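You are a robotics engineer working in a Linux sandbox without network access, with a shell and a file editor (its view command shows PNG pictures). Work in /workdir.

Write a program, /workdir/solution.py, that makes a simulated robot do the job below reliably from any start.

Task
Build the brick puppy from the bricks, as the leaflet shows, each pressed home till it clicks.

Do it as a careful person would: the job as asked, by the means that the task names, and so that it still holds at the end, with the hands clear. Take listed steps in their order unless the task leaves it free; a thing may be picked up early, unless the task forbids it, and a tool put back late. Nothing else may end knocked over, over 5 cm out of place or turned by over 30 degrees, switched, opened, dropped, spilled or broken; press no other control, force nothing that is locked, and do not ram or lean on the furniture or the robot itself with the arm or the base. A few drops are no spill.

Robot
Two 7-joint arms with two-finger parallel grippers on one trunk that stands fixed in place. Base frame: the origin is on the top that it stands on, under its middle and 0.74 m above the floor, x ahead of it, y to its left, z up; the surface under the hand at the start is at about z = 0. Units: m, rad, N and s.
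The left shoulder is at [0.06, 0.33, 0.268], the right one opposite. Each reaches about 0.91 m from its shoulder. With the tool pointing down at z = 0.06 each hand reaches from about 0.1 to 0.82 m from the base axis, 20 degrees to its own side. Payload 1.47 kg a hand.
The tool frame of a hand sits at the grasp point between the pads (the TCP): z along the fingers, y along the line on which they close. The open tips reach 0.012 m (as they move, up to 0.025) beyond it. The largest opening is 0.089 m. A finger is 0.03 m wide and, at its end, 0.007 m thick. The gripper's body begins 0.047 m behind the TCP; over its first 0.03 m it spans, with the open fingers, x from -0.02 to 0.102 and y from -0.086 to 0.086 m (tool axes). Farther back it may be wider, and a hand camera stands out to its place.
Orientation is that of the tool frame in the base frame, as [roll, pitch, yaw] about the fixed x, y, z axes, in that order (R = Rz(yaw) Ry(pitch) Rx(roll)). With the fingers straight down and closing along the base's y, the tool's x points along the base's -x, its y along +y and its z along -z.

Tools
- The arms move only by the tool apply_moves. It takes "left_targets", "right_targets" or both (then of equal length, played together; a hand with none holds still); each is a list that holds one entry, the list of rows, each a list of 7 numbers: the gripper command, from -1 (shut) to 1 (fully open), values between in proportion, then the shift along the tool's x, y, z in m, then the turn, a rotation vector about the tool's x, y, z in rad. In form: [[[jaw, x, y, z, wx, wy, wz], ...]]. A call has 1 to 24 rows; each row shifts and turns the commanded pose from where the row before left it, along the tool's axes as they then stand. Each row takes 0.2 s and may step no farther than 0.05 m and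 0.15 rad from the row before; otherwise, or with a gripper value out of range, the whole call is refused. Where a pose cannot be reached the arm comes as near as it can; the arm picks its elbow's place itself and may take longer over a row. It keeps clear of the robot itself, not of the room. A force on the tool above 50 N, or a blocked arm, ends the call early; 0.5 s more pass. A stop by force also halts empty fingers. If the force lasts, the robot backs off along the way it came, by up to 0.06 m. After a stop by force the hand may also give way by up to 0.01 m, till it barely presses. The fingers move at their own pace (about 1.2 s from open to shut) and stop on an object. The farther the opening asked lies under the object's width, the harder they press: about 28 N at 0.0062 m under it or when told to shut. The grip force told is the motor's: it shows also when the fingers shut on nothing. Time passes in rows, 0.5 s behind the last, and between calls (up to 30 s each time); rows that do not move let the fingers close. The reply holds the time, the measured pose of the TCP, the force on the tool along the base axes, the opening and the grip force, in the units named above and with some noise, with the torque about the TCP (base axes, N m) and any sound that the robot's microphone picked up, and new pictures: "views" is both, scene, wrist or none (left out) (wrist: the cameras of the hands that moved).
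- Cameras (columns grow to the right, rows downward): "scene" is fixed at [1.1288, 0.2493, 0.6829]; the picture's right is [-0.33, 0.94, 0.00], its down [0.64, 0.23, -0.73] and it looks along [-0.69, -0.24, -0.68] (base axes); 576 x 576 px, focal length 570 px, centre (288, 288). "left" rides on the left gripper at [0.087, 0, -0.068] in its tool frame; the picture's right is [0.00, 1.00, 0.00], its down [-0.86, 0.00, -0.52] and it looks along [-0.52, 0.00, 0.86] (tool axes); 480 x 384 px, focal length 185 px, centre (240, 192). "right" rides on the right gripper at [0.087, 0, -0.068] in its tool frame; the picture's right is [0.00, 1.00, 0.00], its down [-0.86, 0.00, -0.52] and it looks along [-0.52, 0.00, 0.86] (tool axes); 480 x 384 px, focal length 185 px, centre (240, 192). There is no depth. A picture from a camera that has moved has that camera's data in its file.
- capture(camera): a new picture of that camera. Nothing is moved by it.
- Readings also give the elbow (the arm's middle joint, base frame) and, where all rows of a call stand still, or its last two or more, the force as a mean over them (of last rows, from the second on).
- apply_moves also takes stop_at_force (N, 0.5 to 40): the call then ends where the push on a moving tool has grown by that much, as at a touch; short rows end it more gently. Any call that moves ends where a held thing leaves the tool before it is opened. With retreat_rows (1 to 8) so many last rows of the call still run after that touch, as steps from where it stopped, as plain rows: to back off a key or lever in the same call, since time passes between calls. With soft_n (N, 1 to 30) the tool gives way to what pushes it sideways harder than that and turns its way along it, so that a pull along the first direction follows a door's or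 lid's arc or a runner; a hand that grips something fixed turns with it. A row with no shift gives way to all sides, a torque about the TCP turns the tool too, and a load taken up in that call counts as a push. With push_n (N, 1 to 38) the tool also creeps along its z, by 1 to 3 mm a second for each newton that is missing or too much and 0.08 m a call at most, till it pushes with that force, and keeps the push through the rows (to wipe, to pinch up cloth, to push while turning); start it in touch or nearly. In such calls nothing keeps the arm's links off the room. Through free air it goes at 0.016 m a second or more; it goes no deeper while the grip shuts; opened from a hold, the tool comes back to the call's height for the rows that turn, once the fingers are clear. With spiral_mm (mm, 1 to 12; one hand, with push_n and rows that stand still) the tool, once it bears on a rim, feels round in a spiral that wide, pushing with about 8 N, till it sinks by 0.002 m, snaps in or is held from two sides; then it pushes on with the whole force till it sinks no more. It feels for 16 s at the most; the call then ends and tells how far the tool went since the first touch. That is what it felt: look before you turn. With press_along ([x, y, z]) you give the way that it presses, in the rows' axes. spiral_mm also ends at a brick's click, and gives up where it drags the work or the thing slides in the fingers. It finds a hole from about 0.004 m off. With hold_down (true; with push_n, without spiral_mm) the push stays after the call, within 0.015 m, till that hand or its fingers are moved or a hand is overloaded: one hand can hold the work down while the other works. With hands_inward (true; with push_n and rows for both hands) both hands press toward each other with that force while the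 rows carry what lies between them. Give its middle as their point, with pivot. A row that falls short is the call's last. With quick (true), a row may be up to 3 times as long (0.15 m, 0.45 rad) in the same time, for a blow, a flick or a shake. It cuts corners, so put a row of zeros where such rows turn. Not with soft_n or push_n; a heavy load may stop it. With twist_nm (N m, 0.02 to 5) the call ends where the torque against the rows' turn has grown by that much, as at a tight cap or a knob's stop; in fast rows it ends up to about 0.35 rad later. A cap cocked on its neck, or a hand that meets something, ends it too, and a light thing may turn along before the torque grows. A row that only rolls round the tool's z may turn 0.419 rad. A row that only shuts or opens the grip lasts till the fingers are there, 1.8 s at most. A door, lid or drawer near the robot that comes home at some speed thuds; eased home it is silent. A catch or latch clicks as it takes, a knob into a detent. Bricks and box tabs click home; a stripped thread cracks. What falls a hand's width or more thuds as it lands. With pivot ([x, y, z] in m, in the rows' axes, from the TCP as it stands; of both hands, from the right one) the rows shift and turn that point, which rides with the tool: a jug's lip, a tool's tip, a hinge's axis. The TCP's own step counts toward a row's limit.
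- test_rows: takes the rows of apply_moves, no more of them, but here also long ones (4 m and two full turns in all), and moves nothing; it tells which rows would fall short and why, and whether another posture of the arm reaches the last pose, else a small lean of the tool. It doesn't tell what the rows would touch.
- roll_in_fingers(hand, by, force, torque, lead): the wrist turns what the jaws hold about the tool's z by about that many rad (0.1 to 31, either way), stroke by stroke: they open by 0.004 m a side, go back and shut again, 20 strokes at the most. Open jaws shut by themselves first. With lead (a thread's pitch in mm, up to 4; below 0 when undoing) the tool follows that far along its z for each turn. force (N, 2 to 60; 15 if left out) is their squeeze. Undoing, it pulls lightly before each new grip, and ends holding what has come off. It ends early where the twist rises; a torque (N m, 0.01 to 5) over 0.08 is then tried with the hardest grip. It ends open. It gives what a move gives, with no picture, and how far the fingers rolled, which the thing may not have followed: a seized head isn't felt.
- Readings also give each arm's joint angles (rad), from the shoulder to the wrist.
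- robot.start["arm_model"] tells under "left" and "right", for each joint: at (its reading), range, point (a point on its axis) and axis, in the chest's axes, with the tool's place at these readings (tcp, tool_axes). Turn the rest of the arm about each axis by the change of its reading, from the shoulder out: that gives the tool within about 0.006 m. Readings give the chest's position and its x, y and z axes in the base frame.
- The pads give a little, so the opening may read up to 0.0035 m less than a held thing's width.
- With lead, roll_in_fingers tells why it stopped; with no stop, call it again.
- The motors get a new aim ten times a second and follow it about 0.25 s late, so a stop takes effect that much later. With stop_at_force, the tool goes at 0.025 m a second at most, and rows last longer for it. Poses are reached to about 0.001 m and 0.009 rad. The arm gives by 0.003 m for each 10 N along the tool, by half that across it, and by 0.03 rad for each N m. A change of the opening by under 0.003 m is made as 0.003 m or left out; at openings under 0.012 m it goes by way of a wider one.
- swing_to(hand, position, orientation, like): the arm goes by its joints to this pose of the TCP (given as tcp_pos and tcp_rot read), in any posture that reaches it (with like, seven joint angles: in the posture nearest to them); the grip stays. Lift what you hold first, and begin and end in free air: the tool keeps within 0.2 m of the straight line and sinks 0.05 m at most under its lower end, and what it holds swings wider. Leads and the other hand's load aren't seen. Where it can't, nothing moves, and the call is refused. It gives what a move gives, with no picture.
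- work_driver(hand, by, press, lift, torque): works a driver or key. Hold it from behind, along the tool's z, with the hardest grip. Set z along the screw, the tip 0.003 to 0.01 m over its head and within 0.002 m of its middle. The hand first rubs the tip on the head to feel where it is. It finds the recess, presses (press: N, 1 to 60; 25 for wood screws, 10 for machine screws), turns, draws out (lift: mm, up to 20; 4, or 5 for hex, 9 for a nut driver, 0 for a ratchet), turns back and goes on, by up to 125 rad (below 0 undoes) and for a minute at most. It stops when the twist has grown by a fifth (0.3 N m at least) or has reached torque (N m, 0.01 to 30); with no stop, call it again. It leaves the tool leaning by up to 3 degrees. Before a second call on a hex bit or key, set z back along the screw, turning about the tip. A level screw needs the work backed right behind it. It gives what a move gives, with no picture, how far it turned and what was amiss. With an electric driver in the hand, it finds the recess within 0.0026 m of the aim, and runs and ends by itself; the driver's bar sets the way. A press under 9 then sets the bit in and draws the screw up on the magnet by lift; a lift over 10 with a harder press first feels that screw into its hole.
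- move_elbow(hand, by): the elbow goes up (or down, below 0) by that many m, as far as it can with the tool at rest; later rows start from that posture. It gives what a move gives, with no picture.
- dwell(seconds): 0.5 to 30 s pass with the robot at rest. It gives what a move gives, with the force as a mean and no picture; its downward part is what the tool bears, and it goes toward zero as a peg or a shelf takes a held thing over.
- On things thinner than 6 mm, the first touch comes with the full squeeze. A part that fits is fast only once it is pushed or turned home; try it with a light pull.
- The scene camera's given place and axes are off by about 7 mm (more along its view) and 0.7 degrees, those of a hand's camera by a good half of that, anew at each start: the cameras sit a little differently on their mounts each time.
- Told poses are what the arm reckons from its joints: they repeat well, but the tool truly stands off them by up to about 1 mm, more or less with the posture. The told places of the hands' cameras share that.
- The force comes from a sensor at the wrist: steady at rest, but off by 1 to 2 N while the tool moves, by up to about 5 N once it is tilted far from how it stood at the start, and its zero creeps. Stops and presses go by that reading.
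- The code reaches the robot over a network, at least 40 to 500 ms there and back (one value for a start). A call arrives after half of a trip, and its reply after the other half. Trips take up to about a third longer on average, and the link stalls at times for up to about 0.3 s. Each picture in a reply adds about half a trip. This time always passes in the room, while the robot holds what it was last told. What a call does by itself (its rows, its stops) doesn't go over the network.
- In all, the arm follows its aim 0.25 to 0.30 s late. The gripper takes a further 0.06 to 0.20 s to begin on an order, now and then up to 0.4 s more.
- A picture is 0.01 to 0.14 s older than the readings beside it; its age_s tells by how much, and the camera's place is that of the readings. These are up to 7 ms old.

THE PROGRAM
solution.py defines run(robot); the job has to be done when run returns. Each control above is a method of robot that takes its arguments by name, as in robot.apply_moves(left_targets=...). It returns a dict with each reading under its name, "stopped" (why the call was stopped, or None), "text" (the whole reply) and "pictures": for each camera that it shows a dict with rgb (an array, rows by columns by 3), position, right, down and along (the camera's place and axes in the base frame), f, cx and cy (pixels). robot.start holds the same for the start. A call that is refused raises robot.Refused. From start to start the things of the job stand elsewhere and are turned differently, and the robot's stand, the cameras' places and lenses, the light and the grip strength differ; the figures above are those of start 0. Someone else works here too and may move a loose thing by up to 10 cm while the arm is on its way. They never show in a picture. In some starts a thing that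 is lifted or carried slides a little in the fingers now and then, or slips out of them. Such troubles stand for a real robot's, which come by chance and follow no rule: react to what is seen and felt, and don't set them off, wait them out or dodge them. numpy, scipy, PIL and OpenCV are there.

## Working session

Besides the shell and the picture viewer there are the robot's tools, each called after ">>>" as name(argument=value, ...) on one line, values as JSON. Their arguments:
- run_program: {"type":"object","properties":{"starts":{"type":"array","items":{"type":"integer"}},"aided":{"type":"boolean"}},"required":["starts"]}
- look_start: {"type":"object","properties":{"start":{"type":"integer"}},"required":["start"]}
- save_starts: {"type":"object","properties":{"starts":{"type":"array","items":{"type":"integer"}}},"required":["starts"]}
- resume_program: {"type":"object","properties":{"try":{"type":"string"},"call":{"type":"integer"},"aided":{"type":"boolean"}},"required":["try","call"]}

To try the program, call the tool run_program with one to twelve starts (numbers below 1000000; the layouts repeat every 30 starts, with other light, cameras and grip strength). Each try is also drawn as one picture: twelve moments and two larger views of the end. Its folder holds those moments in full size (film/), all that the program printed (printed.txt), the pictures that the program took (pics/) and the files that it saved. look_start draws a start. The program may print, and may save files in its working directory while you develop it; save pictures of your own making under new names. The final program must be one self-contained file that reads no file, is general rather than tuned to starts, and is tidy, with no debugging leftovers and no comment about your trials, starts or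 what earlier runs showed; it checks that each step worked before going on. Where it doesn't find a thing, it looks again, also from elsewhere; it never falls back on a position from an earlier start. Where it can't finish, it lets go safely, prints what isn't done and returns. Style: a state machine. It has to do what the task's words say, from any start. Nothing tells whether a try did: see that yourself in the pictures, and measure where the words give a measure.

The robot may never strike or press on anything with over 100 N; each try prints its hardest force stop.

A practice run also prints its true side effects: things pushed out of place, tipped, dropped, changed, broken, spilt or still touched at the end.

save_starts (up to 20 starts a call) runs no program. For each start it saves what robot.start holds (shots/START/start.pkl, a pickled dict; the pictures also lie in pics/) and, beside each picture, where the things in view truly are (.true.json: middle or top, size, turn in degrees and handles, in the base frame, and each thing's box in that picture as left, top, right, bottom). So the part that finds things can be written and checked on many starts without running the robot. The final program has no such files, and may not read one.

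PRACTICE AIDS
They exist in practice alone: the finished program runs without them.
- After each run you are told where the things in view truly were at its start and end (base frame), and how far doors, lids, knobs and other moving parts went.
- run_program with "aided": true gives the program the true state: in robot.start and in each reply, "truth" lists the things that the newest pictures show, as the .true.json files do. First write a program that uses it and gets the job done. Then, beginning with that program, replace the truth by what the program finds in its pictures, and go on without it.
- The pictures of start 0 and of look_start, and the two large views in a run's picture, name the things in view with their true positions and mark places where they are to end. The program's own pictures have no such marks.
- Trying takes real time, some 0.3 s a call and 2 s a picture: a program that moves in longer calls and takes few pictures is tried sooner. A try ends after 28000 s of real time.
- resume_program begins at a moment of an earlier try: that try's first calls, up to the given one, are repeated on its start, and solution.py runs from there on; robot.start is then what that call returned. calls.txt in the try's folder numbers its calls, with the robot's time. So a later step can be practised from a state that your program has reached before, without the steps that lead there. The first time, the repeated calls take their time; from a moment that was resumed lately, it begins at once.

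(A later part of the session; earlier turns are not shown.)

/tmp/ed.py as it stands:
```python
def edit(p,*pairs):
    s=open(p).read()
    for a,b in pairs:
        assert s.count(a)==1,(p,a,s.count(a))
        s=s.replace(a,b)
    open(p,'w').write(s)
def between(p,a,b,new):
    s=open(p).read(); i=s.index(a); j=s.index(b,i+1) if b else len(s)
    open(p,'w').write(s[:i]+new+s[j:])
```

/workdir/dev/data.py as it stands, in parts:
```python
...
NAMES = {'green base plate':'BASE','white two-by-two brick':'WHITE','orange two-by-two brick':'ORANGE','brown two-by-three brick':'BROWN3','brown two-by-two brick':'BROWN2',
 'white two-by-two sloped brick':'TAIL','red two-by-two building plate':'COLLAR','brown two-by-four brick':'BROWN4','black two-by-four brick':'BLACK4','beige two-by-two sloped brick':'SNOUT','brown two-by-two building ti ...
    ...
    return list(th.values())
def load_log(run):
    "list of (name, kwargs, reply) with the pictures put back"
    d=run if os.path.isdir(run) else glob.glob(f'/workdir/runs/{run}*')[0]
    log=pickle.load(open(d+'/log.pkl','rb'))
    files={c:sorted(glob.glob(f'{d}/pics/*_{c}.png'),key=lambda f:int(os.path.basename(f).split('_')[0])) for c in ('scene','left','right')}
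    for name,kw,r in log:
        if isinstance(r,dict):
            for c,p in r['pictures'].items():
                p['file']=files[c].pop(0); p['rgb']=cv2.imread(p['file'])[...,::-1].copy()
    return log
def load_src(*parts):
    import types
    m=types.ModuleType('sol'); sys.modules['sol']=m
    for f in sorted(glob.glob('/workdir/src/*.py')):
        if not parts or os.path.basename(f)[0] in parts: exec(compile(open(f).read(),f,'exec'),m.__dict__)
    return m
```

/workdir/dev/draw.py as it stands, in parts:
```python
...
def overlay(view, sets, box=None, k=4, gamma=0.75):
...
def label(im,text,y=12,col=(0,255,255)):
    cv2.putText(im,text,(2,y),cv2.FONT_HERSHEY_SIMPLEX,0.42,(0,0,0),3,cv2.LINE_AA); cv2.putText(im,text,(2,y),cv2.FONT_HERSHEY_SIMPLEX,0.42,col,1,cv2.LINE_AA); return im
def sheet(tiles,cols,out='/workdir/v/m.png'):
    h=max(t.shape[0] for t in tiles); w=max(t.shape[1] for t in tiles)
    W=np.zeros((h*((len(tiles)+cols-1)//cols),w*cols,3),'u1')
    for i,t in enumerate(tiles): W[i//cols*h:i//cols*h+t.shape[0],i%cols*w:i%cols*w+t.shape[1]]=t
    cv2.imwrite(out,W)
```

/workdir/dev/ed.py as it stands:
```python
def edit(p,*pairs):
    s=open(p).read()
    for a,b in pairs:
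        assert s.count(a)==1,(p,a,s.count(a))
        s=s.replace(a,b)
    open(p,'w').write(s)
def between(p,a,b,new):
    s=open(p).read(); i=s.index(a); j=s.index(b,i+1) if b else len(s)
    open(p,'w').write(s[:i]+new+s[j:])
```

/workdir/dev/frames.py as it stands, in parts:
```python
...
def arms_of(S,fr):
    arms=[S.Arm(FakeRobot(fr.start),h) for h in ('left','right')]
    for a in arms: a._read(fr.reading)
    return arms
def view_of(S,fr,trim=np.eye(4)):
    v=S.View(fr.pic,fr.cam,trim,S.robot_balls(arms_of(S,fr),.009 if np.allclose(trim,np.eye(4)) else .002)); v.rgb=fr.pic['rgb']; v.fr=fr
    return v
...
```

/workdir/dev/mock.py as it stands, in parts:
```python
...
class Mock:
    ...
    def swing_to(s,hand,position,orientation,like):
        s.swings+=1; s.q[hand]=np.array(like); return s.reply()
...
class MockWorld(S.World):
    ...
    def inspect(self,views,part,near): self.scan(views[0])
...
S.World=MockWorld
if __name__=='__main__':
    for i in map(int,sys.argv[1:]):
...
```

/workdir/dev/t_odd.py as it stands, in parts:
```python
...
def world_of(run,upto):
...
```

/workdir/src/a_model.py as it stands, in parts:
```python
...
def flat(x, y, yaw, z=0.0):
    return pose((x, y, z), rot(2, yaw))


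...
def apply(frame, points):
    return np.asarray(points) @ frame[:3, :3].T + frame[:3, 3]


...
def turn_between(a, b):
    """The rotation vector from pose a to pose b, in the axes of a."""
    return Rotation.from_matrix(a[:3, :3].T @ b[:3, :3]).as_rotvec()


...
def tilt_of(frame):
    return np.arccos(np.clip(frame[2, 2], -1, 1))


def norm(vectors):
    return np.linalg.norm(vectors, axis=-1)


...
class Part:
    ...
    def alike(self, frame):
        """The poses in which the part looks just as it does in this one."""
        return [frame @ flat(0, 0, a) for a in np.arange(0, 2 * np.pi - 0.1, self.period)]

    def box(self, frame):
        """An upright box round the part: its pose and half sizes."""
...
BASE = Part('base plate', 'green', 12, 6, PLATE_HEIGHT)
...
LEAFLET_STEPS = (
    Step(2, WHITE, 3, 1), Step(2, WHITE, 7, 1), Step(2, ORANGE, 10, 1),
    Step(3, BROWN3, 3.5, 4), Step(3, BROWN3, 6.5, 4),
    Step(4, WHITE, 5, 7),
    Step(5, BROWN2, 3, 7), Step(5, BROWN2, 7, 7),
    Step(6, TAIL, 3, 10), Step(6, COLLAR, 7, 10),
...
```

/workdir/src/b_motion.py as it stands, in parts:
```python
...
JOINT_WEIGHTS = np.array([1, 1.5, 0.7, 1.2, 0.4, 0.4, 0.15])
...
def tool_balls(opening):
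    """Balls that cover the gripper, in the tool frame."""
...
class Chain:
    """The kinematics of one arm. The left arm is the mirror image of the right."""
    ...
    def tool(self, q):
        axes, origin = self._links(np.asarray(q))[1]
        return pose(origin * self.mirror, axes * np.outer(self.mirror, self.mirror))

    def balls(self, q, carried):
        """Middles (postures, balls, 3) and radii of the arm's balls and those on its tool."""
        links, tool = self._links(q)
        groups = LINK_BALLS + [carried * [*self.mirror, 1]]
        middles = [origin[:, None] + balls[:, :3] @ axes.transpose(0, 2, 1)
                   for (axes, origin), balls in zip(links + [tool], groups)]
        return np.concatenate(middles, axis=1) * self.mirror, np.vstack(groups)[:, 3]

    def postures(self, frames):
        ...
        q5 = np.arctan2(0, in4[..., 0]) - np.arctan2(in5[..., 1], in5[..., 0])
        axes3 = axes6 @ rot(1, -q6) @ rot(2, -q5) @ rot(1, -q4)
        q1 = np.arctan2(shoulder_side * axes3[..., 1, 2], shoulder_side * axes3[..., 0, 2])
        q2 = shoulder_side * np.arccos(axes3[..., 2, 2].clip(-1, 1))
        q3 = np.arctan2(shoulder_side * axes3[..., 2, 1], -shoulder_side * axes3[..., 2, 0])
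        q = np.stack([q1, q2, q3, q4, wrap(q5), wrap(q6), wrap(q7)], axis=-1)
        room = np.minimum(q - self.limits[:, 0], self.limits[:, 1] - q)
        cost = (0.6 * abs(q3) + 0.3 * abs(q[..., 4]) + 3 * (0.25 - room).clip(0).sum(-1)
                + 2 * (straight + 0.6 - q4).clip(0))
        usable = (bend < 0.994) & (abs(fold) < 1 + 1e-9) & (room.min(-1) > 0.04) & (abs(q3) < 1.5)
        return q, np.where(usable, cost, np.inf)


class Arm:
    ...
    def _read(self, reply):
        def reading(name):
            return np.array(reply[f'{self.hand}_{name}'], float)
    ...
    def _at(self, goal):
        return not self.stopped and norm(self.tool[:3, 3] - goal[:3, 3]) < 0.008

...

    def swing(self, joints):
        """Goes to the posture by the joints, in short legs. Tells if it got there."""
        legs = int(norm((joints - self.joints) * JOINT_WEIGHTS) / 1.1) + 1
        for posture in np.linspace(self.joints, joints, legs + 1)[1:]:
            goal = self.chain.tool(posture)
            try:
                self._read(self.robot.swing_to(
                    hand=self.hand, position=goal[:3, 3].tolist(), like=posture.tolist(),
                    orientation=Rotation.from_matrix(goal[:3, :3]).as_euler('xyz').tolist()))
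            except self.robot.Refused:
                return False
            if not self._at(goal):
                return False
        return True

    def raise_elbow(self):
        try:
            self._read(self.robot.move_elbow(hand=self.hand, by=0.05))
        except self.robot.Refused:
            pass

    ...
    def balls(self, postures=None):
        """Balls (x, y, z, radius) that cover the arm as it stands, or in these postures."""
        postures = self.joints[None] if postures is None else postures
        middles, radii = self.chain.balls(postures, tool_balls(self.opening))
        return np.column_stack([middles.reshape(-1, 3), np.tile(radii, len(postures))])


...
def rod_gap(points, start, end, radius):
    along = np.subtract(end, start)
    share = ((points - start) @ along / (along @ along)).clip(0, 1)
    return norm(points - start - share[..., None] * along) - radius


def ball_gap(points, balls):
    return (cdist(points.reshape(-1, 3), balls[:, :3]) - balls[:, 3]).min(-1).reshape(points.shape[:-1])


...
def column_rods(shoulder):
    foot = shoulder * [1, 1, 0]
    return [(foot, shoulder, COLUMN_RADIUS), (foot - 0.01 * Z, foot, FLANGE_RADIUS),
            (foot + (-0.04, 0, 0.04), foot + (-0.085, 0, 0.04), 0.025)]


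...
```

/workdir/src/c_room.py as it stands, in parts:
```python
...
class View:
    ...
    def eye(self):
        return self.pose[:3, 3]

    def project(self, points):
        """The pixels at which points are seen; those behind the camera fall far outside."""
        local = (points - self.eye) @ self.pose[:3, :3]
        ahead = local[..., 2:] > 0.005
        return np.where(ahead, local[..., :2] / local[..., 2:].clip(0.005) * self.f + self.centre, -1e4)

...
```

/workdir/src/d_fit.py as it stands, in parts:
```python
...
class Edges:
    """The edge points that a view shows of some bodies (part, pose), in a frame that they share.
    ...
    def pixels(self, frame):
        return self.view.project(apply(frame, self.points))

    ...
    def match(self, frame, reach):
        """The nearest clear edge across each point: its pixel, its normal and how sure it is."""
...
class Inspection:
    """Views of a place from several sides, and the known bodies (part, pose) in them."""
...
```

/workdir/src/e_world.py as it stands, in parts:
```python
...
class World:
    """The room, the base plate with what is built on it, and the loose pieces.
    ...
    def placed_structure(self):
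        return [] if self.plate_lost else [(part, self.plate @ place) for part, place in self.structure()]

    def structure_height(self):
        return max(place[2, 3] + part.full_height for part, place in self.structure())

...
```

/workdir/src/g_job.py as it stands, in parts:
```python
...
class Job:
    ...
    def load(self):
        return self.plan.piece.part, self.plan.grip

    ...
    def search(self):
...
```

```bash
cd /workdir && export OMP_NUM_THREADS=1 && cat > dev/refs.py <<'EOF'
import sys; sys.path.insert(0,'/workdir/dev')
from data import *
S=load_src(); np.set_printoptions(precision=2)
rows=[]
for d in sorted(glob.glob('/workdir/runs/'+sys.argv[1]+'*')):
    log=pickle.load(open(d+'/log.pkl','rb')); last=log[0][2]; st=last; n=0; prev=None
    ch={h:S.Chain(h,st['arm_model'][h]['range']) for h in ('left','right')}
    for name,kw,r in log[1:]:
        if name=='note': continue
        n+=1
        if name=='swing_to':
            h=kw['hand']; o='left' if h=='right' else 'right'; a=np.array(last[h+'_joint angles']); b=np.array(kw['like'])
            q=np.linspace(a,b,12); T=np.array([ch[h].tool(x) for x in q])
            m,rad=ch[h].balls(q,S.tool_balls(last[h+'_grip_width'])); mo,ro=ch[o].balls(np.array([last[o+'_joint angles']]),S.tool_balls(.05))
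            other=(S.ball_gap(m,np.c_[mo[0],ro])-rad).min()
            own=min((S.rod_gap(m[:,S.ARM_BALLS:],*rod)-rad[S.ARM_BALLS:]).min() for rod in S.column_rods(ch[h].shoulder)[:1])
            inner=min((S.norm(m[:,S.ARM_BALLS:]-m[:,i,None])-rad[i]-rad[S.ARM_BALLS:]).min() for i in range(S.INNER_BALLS))
            low=(m[...,2]-rad)[:,S.ARM_BALLS:].min(); lim=np.minimum(b-ch[h].limits[:,0],ch[h].limits[:,1]-b)
            ref=isinstance(r,str); rows.append((ref,other,own,inner,low,lim.min(),T[-1,2,3],np.arccos(-T[-1,2,2]),S.norm(T[-1,:2,3]-ch[h].shoulder[:2]),min(T[0,2,3],T[-1,2,3])-T[:,2,3].min()))
            if ref and (prev is None or abs(prev-b).max()>.05):
                print(d[-2:],n,h[0],a,b,(np.array(rows[-1][1:])*1000).round().astype(int)); prev=b
        if isinstance(r,dict) and 'left_tcp_pos' in r: last=r
rows=np.array(rows,float); print('other own inner low lim z lean radius sink'); np.set_printoptions(precision=3)
for k in (0,1): print(k,(rows[:,0]==k).sum()); print(np.percentile(rows[rows[:,0]==k,1:],[0,2,50,100],axis=0))
pickle.dump(rows,open('/tmp/refs.pkl','wb'))
EOF
timeout 580 python dev/refs.py 017 | cut -c1-200 | awk 'NR%2==1 || NR>45' | head -60
```

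```text
74 328 r [ 0.1  -0.33 -0.04  2.8  -0.    0.68 -0.71] [-0.06 -0.04 -0.02  2.8  -0.19 -0.24  0.12] [324 127 122  64 360 115 614 444   2]
74 532 l [1.06 0.91 0.1  1.25 0.21 0.58 2.53] [ 0.68  1.03  0.8   1.28  0.    0.04 -0.76] [ 175  444  303   58 1029  231 1103  833    0]
75 178 r [-0.36 -0.21 -0.29  2.79 -1.08 -0.58  0.55] [-0.45  0.05 -0.1   2.4  -0.68  0.41  0.11] [299 105  96 102 763 135 450 494   0]
75 206 r [-0.45  0.96  0.06  1.07  0.31  2.05 -2.74] [-0.22  1.05 -0.17  0.92  0.2   2.14  0.04] [370 385 295  56 962 106 966 468   0]
75 244 r [-0.28 -1.06 -0.28  2.75 -0.35  1.    2.83] [-0.36 -1.76 -0.39  3.04 -0.18  0.79  2.95] [ 430   61   49  263  100  372 1078  268    0]
76 96 r [-1.17 -1.    0.64  2.93  0.63  1.17 -1.41] [-2.08 -1.42  1.05  3.    1.04  1.49 -1.48] [280  46  88  79 157 103   0 204   0]
76 118 r [-1.31 -1.1   0.5   3.04  0.5   1.18  1.27] [-1.76 -1.57  1.04  3.07  1.04  1.61  0.07] [279  28  70  77  94 100   0 183   0]
76 125 r [-1.54 -1.    0.44  3.    0.44  1.1  -0.41] [-2.1  -1.4   1.06  2.99  1.04  1.47  1.57] [294  49  82  79 167 103   0 208   0]
76 1016 r [ 1.02 -1.28  0.58  2.84  0.61  1.57  1.11] [ 1.54 -1.77  0.79  3.08  0.8   1.81  0.79] [                 303                   28                   63                  110                  
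77 640 r [ 1.95 -0.91  0.07  3.02  0.06  1.03  2.52] [ 1.57 -1.46  0.57  3.11  0.57  1.48  0.58] [                 223                   29                   52                  110                   
77 688 r [-0.21 -1.52  0.48  2.83  0.5   1.79 -1.09] [-0.17 -1.74  0.81  3.07  0.82  1.79 -1.15] [180  32  66 110  88 133   0 153   0]
78 863 l [ 0.28 -1.38  0.3   3.03  0.31  1.47 -0.04] [-0.1  -1.67  0.63  2.98  0.64  1.81  0.42] [279  34  68 147 181 173   0 148   0]
78 895 r [-0.01 -1.27  0.29  2.63  0.29  1.77 -1.07] [ 0.12 -1.46  0.57  3.11  0.57  1.49 -1.07] [288  29  52 110  48 133   0 156   0]
79 557 l [ 0.63  0.43  0.01  1.88 -0.08  1.43 -0.1 ] [ 1.07  0.43 -0.02  2.07 -0.46  1.68  2.83] [ 190  221  232   56  223  110 1120  304    3]
79 725 l [ 1.05 -1.44  0.88  2.94  0.87  1.57  2.23] [ 1.08 -1.43  1.05  3.01  1.04  1.5   2.22] [368  41  87  79 153 103   0 203   0]
79 749 l [ 1.44 -1.4   0.39  3.08  0.39  1.45 -1.23] [ 1.1  -1.76  0.8   3.08  0.81  1.81 -0.76] [                 390                   30                   60                  110                   
79 754 l [ 1.58 -1.23  0.56  3.03  0.56  1.31  1.2 ] [ 1.09 -1.43  1.05  3.01  1.04  1.5   0.66] [384  45  74  79 152 103   0 203   0]
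                    0]
79 779 l [ 1.81 -0.93  0.01  3.03  0.01  1.05 -1.98] [ 1.44 -1.46  0.57  3.11  0.57  1.49 -0.77] [350  29  52 110  47 133   0 156   0]
79 1584 l [ 0.23  0.67 -0.    1.4  -0.3   1.6  -0.48] [ 0.18  0.86 -0.01  1.46 -0.56  1.82  2.69] [ 350  360  288   51  367   77 1120  443    0]
79 1695 l [-0.1   0.46 -0.04  1.71 -0.08  1.56 -0.11] [ 0.57  0.79 -0.08  1.61 -0.86  1.52  2.49] [ 293  352  273   51  568   77 1120  514    0]
79 2051 l [-0.14  0.26 -0.04  2.15 -0.02  1.18 -0.06] [-0.83  0.53  0.24  1.79  0.74  1.6  -2.44] [ 457  295  240   49  618  160 1118  460    0]
79 2372 l [ 0.22  0.34 -0.22  2.1  -0.35  1.19 -0.58] [ 0.64  0.72 -0.15  1.63 -0.82  1.53  2.43] [ 231  296  239   51  626  110 1120  514    0]
79 3381 l [-0.44  0.15  0.47  2.33  0.61  0.4   1.84] [-0.25  0.21  0.15  2.59  0.17 -0.34  0.95] [410 184 171  67 571 106 689 516   7]
80 432 l [ 0.87  0.04 -0.03  2.51 -0.33  0.2  -0.28] [ 0.66 -0.13 -0.09  2.92 -0.26 -0.78  0.08] [ 323   91  100   87  235  230 1120  456    0]
80 498 r [-1.38 -0.54  0.52  2.79  0.2   1.41  1.37] [-1.98 -0.69  1.17  2.74  0.42  1.5   2.63] [138  50  98  81 420 107 700 138   0]
80 503 r [-1.58 -1.07  0.66  2.93  0.53  1.54 -0.73] [-1.93 -1.67  0.94  3.08  0.95  1.71 -2.95] [210  27  65  91  80 114   0 168   0]
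80 512 r [-1.68 -1.48  0.56  2.87  0.56  1.7  -1.03] [-1.66 -1.67  0.94  3.08  0.95  1.71 -1.12] [226  27  66  91  82 114   0 169   0]
80 680 r [-0.13  0.21  0.27  2.24  0.32  1.2   0.48] [-0.63  0.43  0.37  2.13  0.36  1.62 -2.75] [ 237  207  224   55  301  110 1120  291    1]
80 1056 r [ 1.11  0.55 -0.05  1.72 -0.24  1.42 -0.37] [ 1.49  0.56 -0.31  1.78 -0.83  1.47  2.35] [ 167  348  260   57  707  160 1120  502    0]
80 1082 l [0.52 0.37 0.14 2.03 0.36 1.24 0.44] [ 0.7   0.58 -0.1   1.84  0.59  1.76 -2.78] [ 200  290  245   52  277  110 1120  373    0]
80 1156 r [0.69 0.44 0.01 1.91 0.34 1.32 0.54] [ 0.81  0.65 -0.16  1.73  0.67  1.79 -2.74] [ 230  324  257   53  314  110 1120  407    0]
80 1819 l [0.   0.28 0.23 2.03 0.4  1.31 1.  ] [ 0.38  0.46 -0.03  2.1   0.9   1.29 -2.59] [427 282 230  48 461  72 964 432   0]
80 2075 r [0.8  0.54 0.06 1.63 0.08 1.57 0.03] [ 1.49  0.74 -0.3   1.65 -0.78  1.44  2.37] [ 152  368  272   52  686  110 1120  525   24]
80 2351 r [ 0.98  0.66  0.03  1.44 -0.3   1.58 -0.5 ] [ 1.19  1.05  0.03  1.11 -0.39  2.05  2.82] [ 139  364  290   45  235   70 1120  448    0]
80 2647 r [0.83 0.66 0.04 1.55 0.   1.54 0.09] [ 0.7   0.77 -0.04  1.52  0.63  1.83 -2.65] [ 210  356  283   45  408  110 1120  448    1]
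82 57 l [0.81 0.39 0.13 1.97 0.39 1.05 0.84] [ 0.67  0.51 -0.02  1.78  0.61  1.82 -2.65] [ 262  312  251   60  399  160 1120  395    0]
82 775 r [-0.96 -1.03  0.68  2.89  0.66  1.24  0.21] [-1.76 -1.43  1.05  3.01  1.04  1.5  -0.83] [217  45  87  79 152 103   0 203   0]
82 789 r [-1.04 -1.12  0.48  3.    0.48  1.23  0.52] [-1.77 -1.43  1.05  3.    1.04  1.5   2.3 ] [217  40  81  79 154 103   0 203   0]
other own inner low lim z lean radius sink
0 4757
[[0.101 0.025 0.001 0.039 0.041 0.068   nan 0.117 0.   ]
 [0.14  0.041 0.046 0.048 0.12  0.073   nan 0.149 0.   ]
 [0.276 0.223 0.199 0.11  0.724 0.152   nan 0.396 0.   ]
 [0.591 0.489 0.317 0.575 1.599 0.641   nan 0.833 0.032]]
1 107
[[0.138 0.027 0.049 0.045 0.047 0.07    nan 0.138 0.   ]
 [0.146 0.027 0.052 0.045 0.048 0.072   nan 0.142 0.   ]
 [0.288 0.095 0.1   0.076 0.259 0.113   nan 0.304 0.   ]
 [0.512 0.444 0.303 0.263 1.377 0.372   nan 0.833 0.025]]/workdir/dev/refs.py:19: RuntimeWarning: invalid value encountered in arccos
  ref=isinstance(r,str); rows.append((ref,other,own,inner,low,lim.min(),T[-1,2,3],np.arccos(-T[-1,2,2]),S.norm(T[-1,:2,3]-ch[h].shoulder[:2]),min(T[0,2,3],T[-1,2,3])-T[:,2,3].min()))
/workdir/dev/refs.py:21: RuntimeWarning: invalid value encountered in cast
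  print(d[-2:],n,h[0],a,b,(np.array(rows[-1][1:])*1000).round().astype(int)); prev=b
```

```bash
cd /workdir && export OMP_NUM_THREADS=1 && cat > /tmp/t4.py <<'EOF'
import sys; sys.path.insert(0,'/workdir/dev')
from data import *
S=load_src(); np.set_printoptions(precision=2)
rows=[]
for d in sorted(glob.glob('/workdir/runs/01[67]*')):
    log=pickle.load(open(d+'/log.pkl','rb')); last=log[0][2]
    for name,kw,r in log[1:]:
        if name=='swing_to':
            h=kw['hand']; a=np.array(last[h+'_joint angles']); b=np.array(kw['like']); ref=isinstance(r,str)
            got=b*np.nan if ref or r['stopped'] else np.array(r[h+'_joint angles'])
            lean=np.arccos(np.clip(-S.Rotation.from_euler('xyz',kw['orientation']).as_matrix()[2,2],-1,1))
            rows.append(np.r_[ref,a,b,got,lean,kw['position'][2]])
        if isinstance(r,dict) and 'left_tcp_pos' in r: last=r
R=np.array(rows); ref=R[:,0]>0; a,b,got,lean=R[:,1:8],R[:,8:15],R[:,15:22],R[:,22]
for lo,hi in ((-2.1,-1.6),(-1.6,-1.5),(-1.5,-1.4),(-1.4,-1.3),(-1.3,-1.1)):
    k=(b[:,1]>lo)&(b[:,1]<=hi); print('q2',lo,hi,'ok',(k&~ref).sum(),'ref',(k&ref).sum(),'ok max q3,q4',abs(b[k&~ref][:,2:4]).max(0,initial=0), 'dev',np.nanpercentile(abs(got-b)[k].max(1),[50,90]))
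for lo,hi in ((0,.3),(.3,.8),(.8,1.3)):
    for l2,h2 in ((0,1),(1,2),(2,2.6),(2.6,7)):
        d=abs(a-b)[:,6]; k=(lean>=lo)&(lean<hi)&(d>=l2)&(d<h2)&(b[:,1]>-1.4); print('lean',lo,'dq7',l2,'ok',(k&~ref).sum(),'ref',(k&ref).sum(),'dev',np.nanpercentile(abs(got-b)[k].max(1),[50,90,100]))
k=(lean>.3)&~ref&(abs(got-b).max(1)>.3); print(np.c_[b[k],got[k],lean[k]][:8])
EOF
timeout 580 python /tmp/t4.py 2>/dev/null
```

```text
q2 -2.1 -1.6 ok 3 ref 19 ok max q3,q4 [0.81 3.1 ] dev [0.05 0.07]
q2 -1.6 -1.5 ok 6 ref 2 ok max q3,q4 [0.6  3.08] dev [0.06 0.09]
q2 -1.5 -1.4 ok 21 ref 22 ok max q3,q4 [0.89 3.1 ] dev [0.03 0.05]
q2 -1.4 -1.3 ok 22 ref 4 ok max q3,q4 [1.39 3.12] dev [0.02 0.06]
q2 -1.3 -1.1 ok 112 ref 0 ok max q3,q4 [1.42 3.12] dev [0.02 0.06]
lean 0 dq7 0 ok 2196 ref 0 dev [0.02 0.07 0.32]
lean 0 dq7 1 ok 1784 ref 6 dev [0.03 0.1  0.39]
lean 0 dq7 2 ok 246 ref 0 dev [0.03 0.08 0.28]
lean 0 dq7 2.6 ok 383 ref 2 dev [0.04 0.13 0.29]
lean 0.3 dq7 0 ok 371 ref 7 dev [0.02 0.07 0.54]
lean 0.3 dq7 1 ok 117 ref 2 dev [0.03 0.09 0.23]
lean 0.3 dq7 2 ok 40 ref 0 dev [0.02 0.08 0.17]
lean 0.3 dq7 2.6 ok 38 ref 4 dev [0.02 0.06 0.08]
lean 0.8 dq7 0 ok 251 ref 1 dev [0.03 0.08 0.21]
lean 0.8 dq7 1 ok 57 ref 0 dev [0.02 0.07 0.16]
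lean 0.8 dq7 2 ok 18 ref 10 dev [0.03 0.07 0.1 ]
lean 0.8 dq7 2.6 ok 10 ref 36 dev [0.04 0.06 0.08]
[[-0.68 -0.    0.61  2.33  0.38  1.   -2.13 -0.14  0.    0.07  2.33  0.39  1.   -2.13  0.35]]
```

```bash
cd /workdir && export OMP_NUM_THREADS=1 && python - <<'EOF'
import sys; sys.path.insert(0,'/workdir/dev')
from ed import *
edit('/workdir/dev/data.py',("""            for c,p in r['pictures'].items():
                p['file']=files[c].pop(0); p['rgb']=cv2.imread(p['file'])[...,::-1].copy()
""","""            for c,p in list(r['pictures'].items()):
                r['pictures'][c]=Pic(p,file=files[c].pop(0))
"""),("def load_log(run):","class Pic(dict):\n    def __missing__(s,k):\n        if k!='rgb': raise KeyError(k)\n        return cv2.imread(s['file'])[...,::-1].copy()\ndef load_log(run):"))
edit('/workdir/src/b_motion.py',
("                + 2 * (straight + 0.6 - q4).clip(0))","                + 2 * (straight + 0.6 - q4).clip(0) + 25 * (-1.2 - q2).clip(0))"))
between('/workdir/src/b_motion.py',"    def swing(self","    def raise_elbow",'''    def swing(self, joints, leg=1.1):
        """Goes to the posture by the joints, in legs that the robot accepts. Tells if it got there."""
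        legs = int(norm((joints - self.joints) * JOINT_WEIGHTS) / leg) + 1
        for posture in np.linspace(self.joints, joints, legs + 1)[1:]:
            goal = self.chain.tool(posture)
            try:
                self._read(self.robot.swing_to(
                    hand=self.hand, position=goal[:3, 3].tolist(), like=posture.tolist(),
                    orientation=Rotation.from_matrix(goal[:3, :3]).as_euler('xyz').tolist()))
            except self.robot.Refused:
                return leg > 0.2 and self.swing(posture, 0.2) and self.swing(joints)
            if not self._at(goal):
                return False
        return True

''')
EOF
cat > dev/cases.py <<'EOF'
"""Collects the inspections of recorded runs as offline cases."""
import sys; sys.path.insert(0,'/workdir/dev')
from t_odd import *
out=[]
for d in sorted(sum([glob.glob('/workdir/runs/'+a+'*') for a in sys.argv[2:]],[])):
    run=os.path.basename(d); F,W=world_of(run,10**6); call=0; plate=None; why=''; first=0; prev=''
    for l in open(d+'/notes.txt'):
        m=re.match(r'  #(\d+)',l)
        if m: call=int(m.group(1))
        if l.startswith('SAW find_plate (a'):
            v=[float(x) for x in re.findall(r'-?\d+\.\d*(?:e-?\d+)?',l)]; plate=S.flat(v[0],v[1],v[3])
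        if l.startswith('DROP'): why='drop'
        if l.startswith('STATE'):
            s=l.split()[1]; n=int(l.split()[2])
            if s=='INSPECT': first=call
            if s=='SET_DOWN': why='down'
            if s=='SEARCH': why='search'
            if s=='GRASP': why='grasp'
        if l.startswith('INSPECTED'):
            fs=[f for f in F if first<f.call<=call]; near=np.array([float(x) for x in re.search(r'\[(.*?)\]',l).group(1).split()])
            truth={}
            for f in fs:
                for t in f.truth or []: truth[t['name'],tuple(t['centre'])]=t
            tp=[t for t in truth.values() if t['name']=='green base plate']
            if tp: plate=min(S.BASE.alike(S.flat(*tp[0]['centre'][:2],np.radians(tp[0]['yaw']))),key=lambda f:S.norm(S.turn_between(f,plate)))
            for f in fs: f.pic=dict(f.pic); f.truth=None; f.reading={k:v for k,v in f.reading.items() if k not in('truth','pictures','text')}; f.start={k:v for k,v in f.start.items() if k not in('truth','pictures','text')}
            out.append(dict(name='%s#%d'%(run[-2:],call),why=why,n=n,near=near,frames=fs,truth=list(truth.values()),plate=plate,trims=W.trims,room=vars(W.room)))
    print(run,len(out),list(W.trims),flush=True)
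pickle.dump(out,open(sys.argv[1],'wb'))
EOF
timeout 580 python dev/cases.py /workdir/dev/cases17.pkl 017; python - <<'EOF'
import pickle,collections
C=pickle.load(open('/workdir/dev/cases17.pkl','rb')); print(collections.Counter(c['why'] for c in C)); print(C[0]['truth'][:2])
EOF
```

```text
017_start74 40 ['right', 'left']
017_start75 44 ['right', 'left']
017_start76 92 ['right', 'left']
017_start77 122 ['right']
017_start78 164 ['right', 'left']
017_start79 250 ['right', 'left']
017_start80 327 ['left', 'right']
017_start82 383 ['left', 'right']
Counter({'down': 220, 'drop': 81, 'search': 70, 'grasp': 12})
[{'name': 'green base plate', 'centre': [0.375, -0.15, 0.005], 'size': [0.192, 0.096, 0.011], 'yaw': 138.0, 'tilt': 0, 'foot_top_z': [0.0, 0.011]}, {'name': 'white two-by-two brick', 'centre': [0.366, -0.324, 0.012], 'size': [0.032, 0.032, 0.023], 'yaw': 119.0, 'tilt': 0, 'foot_top_z': [0.0, 0.023]}]
```

```bash
cd /workdir && export OMP_NUM_THREADS=1 && python - <<'EOF'
import sys; sys.path.insert(0,'/workdir/dev')
from ed import *
edit('/workdir/src/b_motion.py',("""                return leg > 0.2 and self.swing(posture, 0.2) and self.swing(joints)
""","""                if leg < 0.3 or not self.swing(posture, 0.2):
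                    return False
"""))
EOF
cat > dev/t_ins.py <<'EOF'
"""t_ins.py names... | why:k:of  -- runs World.inspect on recorded cases."""
import sys; sys.path.insert(0,'/workdir/dev')
from frames import *; from draw import *
import time; cv2.setNumThreads(1)
S=load_src(); C=sum([pickle.load(open(f,'rb')) for f in sorted(glob.glob('/workdir/dev/cases*.pkl'))],[])
def setup(c):
    for f in c['frames']: f.pic=Pic(f.pic)
    V=[view_of(S,f,c['trims'][f.cam]) for f in c['frames']]; W=S.World(arms_of(S,c['frames'][0])); vars(W.room).update(c['room'])
    W.trims=c['trims']; W.plate=c['plate']; W.plate_doubt=.2; W.built=list(S.LEAFLET_STEPS[:c['n']]); return V,W,S.LEAFLET_STEPS[c['n']].part
def loose(c,W,part):
    out=[]
    for t in c['truth']:
        if getattr(S,NAMES.get(t['name'],'X')) is part and not any(S.norm(S.apply(f,p.full_height/2*S.Z)-t['centre'])<.005 for p,f in W.placed_structure()): out.append(t)
    return sorted(out,key=lambda t:S.norm(np.subtract(t['centre'],c['near'])[:2]))
def run(c,draw=False):
    V,W,part=setup(c); tries=[]; old=S.Inspection.search; box={}
    def search(self,*a):
        f=old(self,*a); box.setdefault('ev',[e.copy() for e in self.evidences])
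        if f: tries.append(f)
        return f
    S.Inspection.search=search; t=time.time(); W.inspect(V,part,c['near']); t=time.time()-t; S.Inspection.search=old
    T=loose(c,W,part); T0=T[0] if T else None; mid=lambda f:S.apply(f,part.full_height/2*S.Z)
    odd=[t for t in T if (t['tilt']>4 or t['foot_top_z'][0]>.002) and S.norm(np.subtract(t['centre'],c['near'])[:2])<.2]
    if W.stray:
        e=min([S.norm(mid(W.stray.pose)-t['centre'])*1e3+abs(np.degrees(S.tilt_of(W.stray.pose))-t['tilt'])*.3 for t in odd],default=99)
        res='ok' if e<6 else 'WRONG' if T else 'NOTRUTH'
    else: res='MISS' if odd else 'ok-' if T0 and any(p.part is part and S.norm(mid(p.pose)-T0['centre'])<.006 for p in W.pieces) else 'far' if not T0 or S.norm(np.subtract(T0['centre'],c['near'])[:2])>.15 else 'MISS-'
    T0=odd[0] if odd else T0
    print(c['name'],c['why'],part.name[:9],res,'%.0fs'%t,T0 and 'true %s t%d d%.0f'%(T0['centre'],T0['tilt'],1e3*S.norm(np.subtract(T0['centre'],c['near'])[:2])),
          *['| %s t%.0f o%.2f m%.0f'%(mid(f.pose).round(3),np.degrees(S.tilt_of(f.pose)),f.outer,f.merit) for f in tries],flush=True)
    tiles=[]
    if draw:
        p=np.array(T0['centre']) if T0 and S.norm(np.subtract(T0['centre'],c['near'])[:2])<.2 else mid(tries[0].pose) if tries else c['near']*[1,1,0]+W.structure_height()*S.Z
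        for k,v in enumerate(V):
            x,y=np.clip(v.project(p).astype(int),45,(435,339)); b=(x-45,y-45,x+45,y+45)
            im=overlay(v,[(S.Edges(v,f.pose,[(part,np.eye(4))],v.clear).pixels(f.pose),col) for f,col in zip(tries,((255,255,0),(0,255,255),(255,0,255)))],b,2)
            tiles+=[label(im,c['name'])]
        for k,v in enumerate(V):
            x,y=np.clip(v.project(p).astype(int),45,(435,339)); e=box['ev'][k][y-45:y+45,x-45:x+45]
            tiles+=[cv2.resize(cv2.cvtColor(np.uint8(127*e+128),cv2.COLOR_GRAY2BGR),(180,180))]
        tiles+=[tiles[0]*0]*(8-len(tiles))
    return tiles
if __name__=='__main__':
    if ':' in sys.argv[1]:
        why,k,of=sys.argv[1].split(':')
        for c in [c for c in C if c['why'] in why.split(',')][int(k)::int(of)]: run(c)
    else: sheet(sum([run(c,True) for n in sys.argv[1:] for c in C if c['name']==n],[]),8)
EOF
timeout 580 python dev/t_ins.py 75#137 76#789 77#536 78#703 82#1758 82#1036 74#1034
```

```text
Traceback (most recent call last):
  File "/workdir/dev/t_ins.py", line 47, in <module>
    else: sheet(sum([run(c,True) for n in sys.argv[1:] for c in C if c['name']==n],[]),8)
                     ~~~^^^^^^^^
  File "/workdir/dev/t_ins.py", line 16, in run
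    V,W,part=setup(c); tries=[]; old=S.Inspection.search; box={}
             ~~~~~^^^
  File "/workdir/dev/t_ins.py", line 8, in setup
    V=[view_of(S,f,c['trims'][f.cam]) for f in c['frames']]; W=S.World(arms_of(S,c['frames'][0])); vars(W.room).update(c['room'])
       ~~~~~~~^^^^^^^^^^^^^^^^^^^^^^^
  File "/workdir/dev/frames.py", line 24, in view_of
    v=S.View(fr.pic,fr.cam,trim,S.robot_balls(arms_of(S,fr),.009 if np.allclose(trim,np.eye(4)) else .002)); v.rgb=fr.pic['rgb']; v.fr=fr
                                              ~~~~~~~^^^^^^
  File "/workdir/dev/frames.py", line 20, in arms_of
    arms=[S.Arm(FakeRobot(fr.start),h) for h in ('left','right')]
          ~~~~~^^^^^^^^^^^^^^^^^^^^^^^
  File "/workdir/src/b_motion.py", line 131, in __init__
    self._read(robot.start)
    ~~~~~~~~~~^^^^^^^^^^^^^
  File "/workdir/src/b_motion.py", line 141, in _read
    for line in reply['text'].splitlines() if 'heard' in line)
                ~~~~~^^^^^^^^
KeyError: 'text'
```

View /workdir/v/m.png

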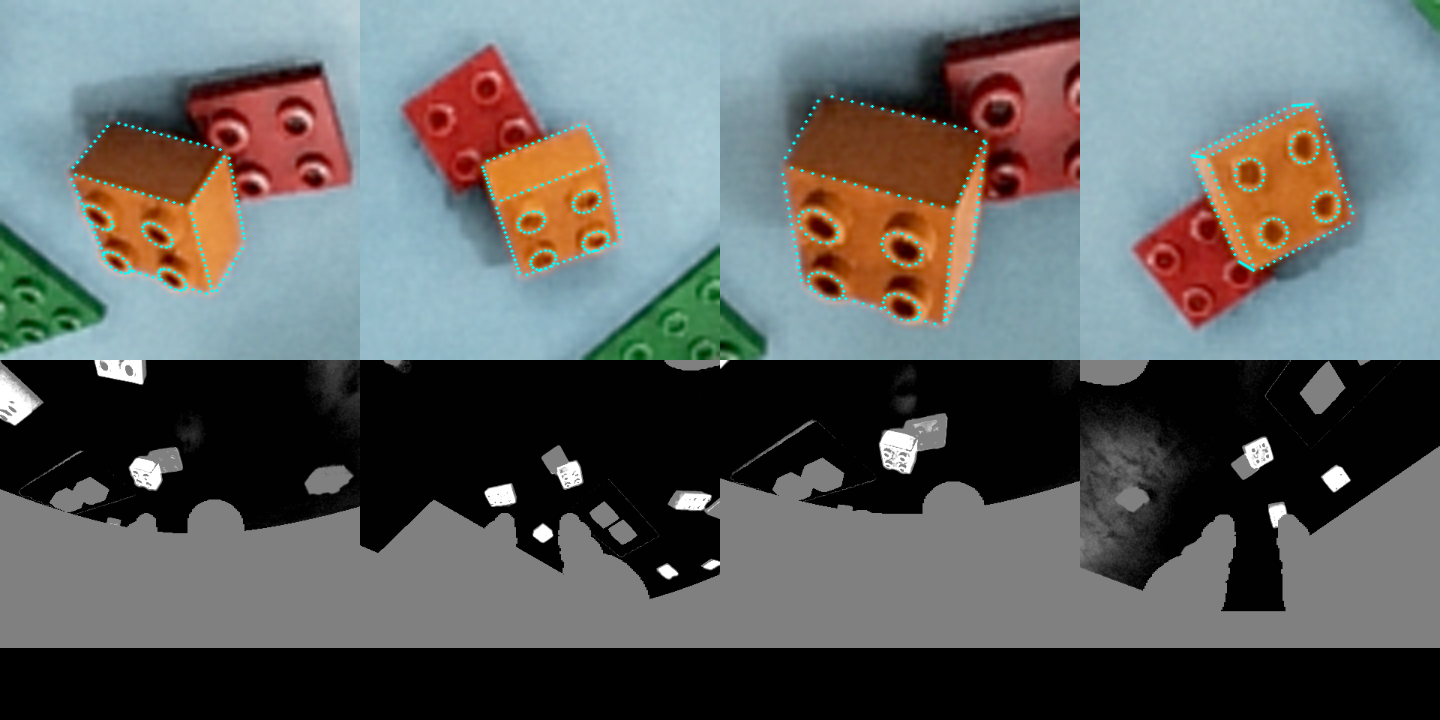

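```bash
cd /workdir && ls && ls src dev && wc -l src/* && cat src/a_model.py
```

```text
__pycache__
dev
pics
runs
shots
solution.py
src
start0
v
dev:
build.sh
cases.py
cases17.pkl
colours.py
cols.pkl
data.py
downs.py
draw.py
ed.py
exp_cam.py
exp_press.py
exp_probe.py
exp_survey.py
frames.py
hard.py
inject.py
kin0.py
lib0.py
mock.py
mont.py
nv.sh
ortho.py
pics.py
rect.py
refs.py
replay.py
rows.pkl
seats.py
slips.py
t_box.py
t_cal.py
t_col.py
t_find.py
t_held.py
t_ins.py
t_mount.py
t_odd.py
t_plate.py
t_room.py
t_route.py
t_slide.py
t_view.py
tables.pkl
tables.py
tl.py
trace.py
trims.pkl
truthworld.py
wrap.py

src:
a_model.py
b_motion.py
c_room.py
d_fit.py
e_world.py
f_plan.py
g_job.py
   193 src/a_model.py
   427 src/b_motion.py
   219 src/c_room.py
   400 src/d_fit.py
   305 src/e_world.py
   288 src/f_plan.py
   400 src/g_job.py
  2232 total
"""Builds the brick puppy of the leaflet on its base plate.

The job is a state machine (class Job, at the end). It rests on a model of the parts, a motion
planner for the two arms, and camera code that fits the part models to the pictures.
Poses are 4 x 4 matrices in the base frame; units are m, rad and N.
"""
from copy import copy
from dataclasses import dataclass, field, replace
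from enum import Enum, auto
from functools import cache
from itertools import combinations, product

import cv2
import numpy as np
from scipy.ndimage import gaussian_filter
from scipy.sparse.csgraph import dijkstra
from scipy.spatial import ConvexHull
from scipy.spatial.distance import cdist
from scipy.spatial.transform import Rotation

# ----------------------------------------------------------------------------------------------
# Geometry
# ----------------------------------------------------------------------------------------------

X, Y, Z = np.eye(3)
QUARTER = np.pi / 2


def rot(axis, angle):
    """Rotation matrices about the x (0), y (1) or z (2) axis, for one angle or an array."""
    angle = np.asarray(angle, float)
    i, j = (axis + 1) % 3, (axis + 2) % 3
    m = np.zeros(angle.shape + (3, 3))
    m[..., axis, axis] = 1
    m[..., i, i] = m[..., j, j] = np.cos(angle)
    m[..., j, i] = np.sin(angle)
    m[..., i, j] = -np.sin(angle)
    return m


def pose(position=(0, 0, 0), rotation=np.eye(3)):
    m = np.eye(4)
    m[:3, :3], m[:3, 3] = rotation, position
    return m


def flat(x, y, yaw, z=0.0):
    return pose((x, y, z), rot(2, yaw))


def twist(six):
    """The pose made of a shift and a rotation vector."""
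    return pose(six[:3], Rotation.from_rotvec(six[3:]).as_matrix())


def shifted(frame, by):
    return pose(by) @ frame


def inverse(frame):
    return pose(-frame[:3, :3].T @ frame[:3, 3], frame[:3, :3].T)


def apply(frame, points):
    return np.asarray(points) @ frame[:3, :3].T + frame[:3, 3]


def yaw_of(frame):
    return np.arctan2(frame[1, 0], frame[0, 0])


def wrap(angle, period=2 * np.pi):
    return (angle + period / 2) % period - period / 2


def turn_between(a, b):
    """The rotation vector from pose a to pose b, in the axes of a."""
    return Rotation.from_matrix(a[:3, :3].T @ b[:3, :3]).as_rotvec()


def apart(a, b):
    """The distance between two poses, seen from above."""
    return np.linalg.norm(a[:2, 3] - b[:2, 3])


def tilt_of(frame):
    return np.arccos(np.clip(frame[2, 2], -1, 1))


def norm(vectors):
    return np.linalg.norm(vectors, axis=-1)


# ----------------------------------------------------------------------------------------------
# The parts and the leaflet's steps
# ----------------------------------------------------------------------------------------------

PITCH = 0.016
PLAY = 0.0003
BRICK_HEIGHT = 0.0192
PLATE_HEIGHT = 0.0064
STUD_HEIGHT = 0.0042
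STUD_RADIUS = 0.0047
RIM_RADIUS = 0.0038
SLOPE_LIP = 0.0064


class Part:
    """A kind of part. Its origin is the middle of its underside; a slope falls toward +x."""

    def __init__(self, name, colour, columns, rows, height, top='studs'):
        self.name, self.colour, self.height, self.top = name, colour, height, top
        a, b = (columns * PITCH - PLAY) / 2, (rows * PITCH - PLAY) / 2
        self.half = np.array([a, b])
        if top == 'slope':
            profile = [(-a, 0), (a, 0), (a, SLOPE_LIP), (0, height), (-a, height)]
        else:
            profile = [(-a, 0), (a, 0), (a, height), (-a, height)]
        n = len(profile)
        self.corners = np.array([(x, y, z) for y in (-b, b) for x, z in profile])
        self.faces = [list(range(n)), list(range(2 * n - 1, n - 1, -1))]
        self.faces += [[i, i + n, (i + 1) % n + n, (i + 1) % n] for i in range(n)]
        normals = np.array([np.cross(*np.diff(self.corners[f[:3]], axis=0)) for f in self.faces])
        self.normals = normals / norm(normals)[:, None]
        self.offsets = np.sum(self.normals * self.corners[[f[0] for f in self.faces]], axis=1)
        studded = {'studs': columns, 'slope': 1, 'smooth': 0}[top]
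        self.studs = np.array([((i - (columns - 1) / 2) * PITCH, (j - (rows - 1) / 2) * PITCH,
                                height) for i in range(studded) for j in range(rows)]).reshape(-1, 3)
        self.full_height = height + (STUD_HEIGHT if studded else 0)
        stud_tops = self.studs[:, None] + STUD_HEIGHT * Z + rot(2, np.arange(8) * np.pi / 4) @ X * STUD_RADIUS
        points = np.vstack([self.corners, stud_tops.reshape(-1, 3)])
        self.hull = points[ConvexHull(points).vertices]
        self.middle = np.array([0, 0, height / 2])
        self.shape = columns, rows, height, top
        self.period = 2 * np.pi if top == 'slope' else QUARTER if columns == rows else np.pi

    def alike(self, frame):
        """The poses in which the part looks just as it does in this one."""
        return [frame @ flat(0, 0, a) for a in np.arange(0, 2 * np.pi - 0.1, self.period)]

    def box(self, frame):
        """An upright box round the part: its pose and half sizes."""
        points = apply(frame, self.hull)
        level = frame[:3, np.argmin(abs(frame[2, :3]))]
        axes = flat(0, 0, np.arctan2(level[1], level[0]))
        local = points @ axes[:3, :3]
        return axes @ pose((local.max(0) + local.min(0)) / 2), np.ptp(local, axis=0) / 2


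BASE = Part('base plate', 'green', 12, 6, PLATE_HEIGHT)
WHITE = Part('white 2x2 brick', 'white', 2, 2, BRICK_HEIGHT)
ORANGE = Part('orange 2x2 brick', 'orange', 2, 2, BRICK_HEIGHT)
BROWN2 = Part('brown 2x2 brick', 'brown', 2, 2, BRICK_HEIGHT)
BROWN3 = Part('brown 2x3 brick', 'brown', 3, 2, BRICK_HEIGHT)
BROWN4 = Part('brown 2x4 brick', 'brown', 4, 2, BRICK_HEIGHT)
BLACK4 = Part('black 2x4 brick', 'black', 4, 2, BRICK_HEIGHT)
TAIL = Part('white slope', 'white', 2, 2, BRICK_HEIGHT, 'slope')
SNOUT = Part('beige slope', 'beige', 2, 2, BRICK_HEIGHT, 'slope')
COLLAR = Part('red 2x2 plate', 'red', 2, 2, PLATE_HEIGHT)
TILE = Part('brown tile', 'brown', 2, 2, PLATE_HEIGHT, 'smooth')
PARTS = (WHITE, ORANGE, BROWN2, BROWN3, BROWN4, BLACK4, TAIL, SNOUT, COLLAR, TILE)


@dataclass(eq=False)
class Step:
    """One part of a leaflet step. All parts sit on the plate's long middle line."""
    number: int
    part: Part
    column: float           # its middle, in studs from the plate's tail end
    level: int              # its underside, in plate heights over the table
    yaw: float = 0.0
    grip_shift: float = 0.0  # along the part, to keep the fingers off a wider neighbour

    @property
    def place(self):
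        return flat((self.column - 6) * PITCH, 0, self.yaw, self.level * PLATE_HEIGHT)


LEAFLET_STEPS = (
    Step(2, WHITE, 3, 1), Step(2, WHITE, 7, 1), Step(2, ORANGE, 10, 1),
    Step(3, BROWN3, 3.5, 4), Step(3, BROWN3, 6.5, 4),
    Step(4, WHITE, 5, 7),
    Step(5, BROWN2, 3, 7), Step(5, BROWN2, 7, 7),
    Step(6, TAIL, 3, 10), Step(6, COLLAR, 7, 10),
    Step(7, BROWN4, 7, 11),
    Step(8, BLACK4, 6, 14, yaw=QUARTER), Step(8, SNOUT, 8, 14, grip_shift=0.003),
    Step(9, TILE, 6, 17),
)

# The leaflet leans back on a stand. Its origin is the middle of its lower edge; +y is behind it.
LEAFLET_HALF_WIDTH = 0.21
LEAFLET_TOP = np.array([0.135, 0.265])
LEAFLET_DEPTH = 0.193
```

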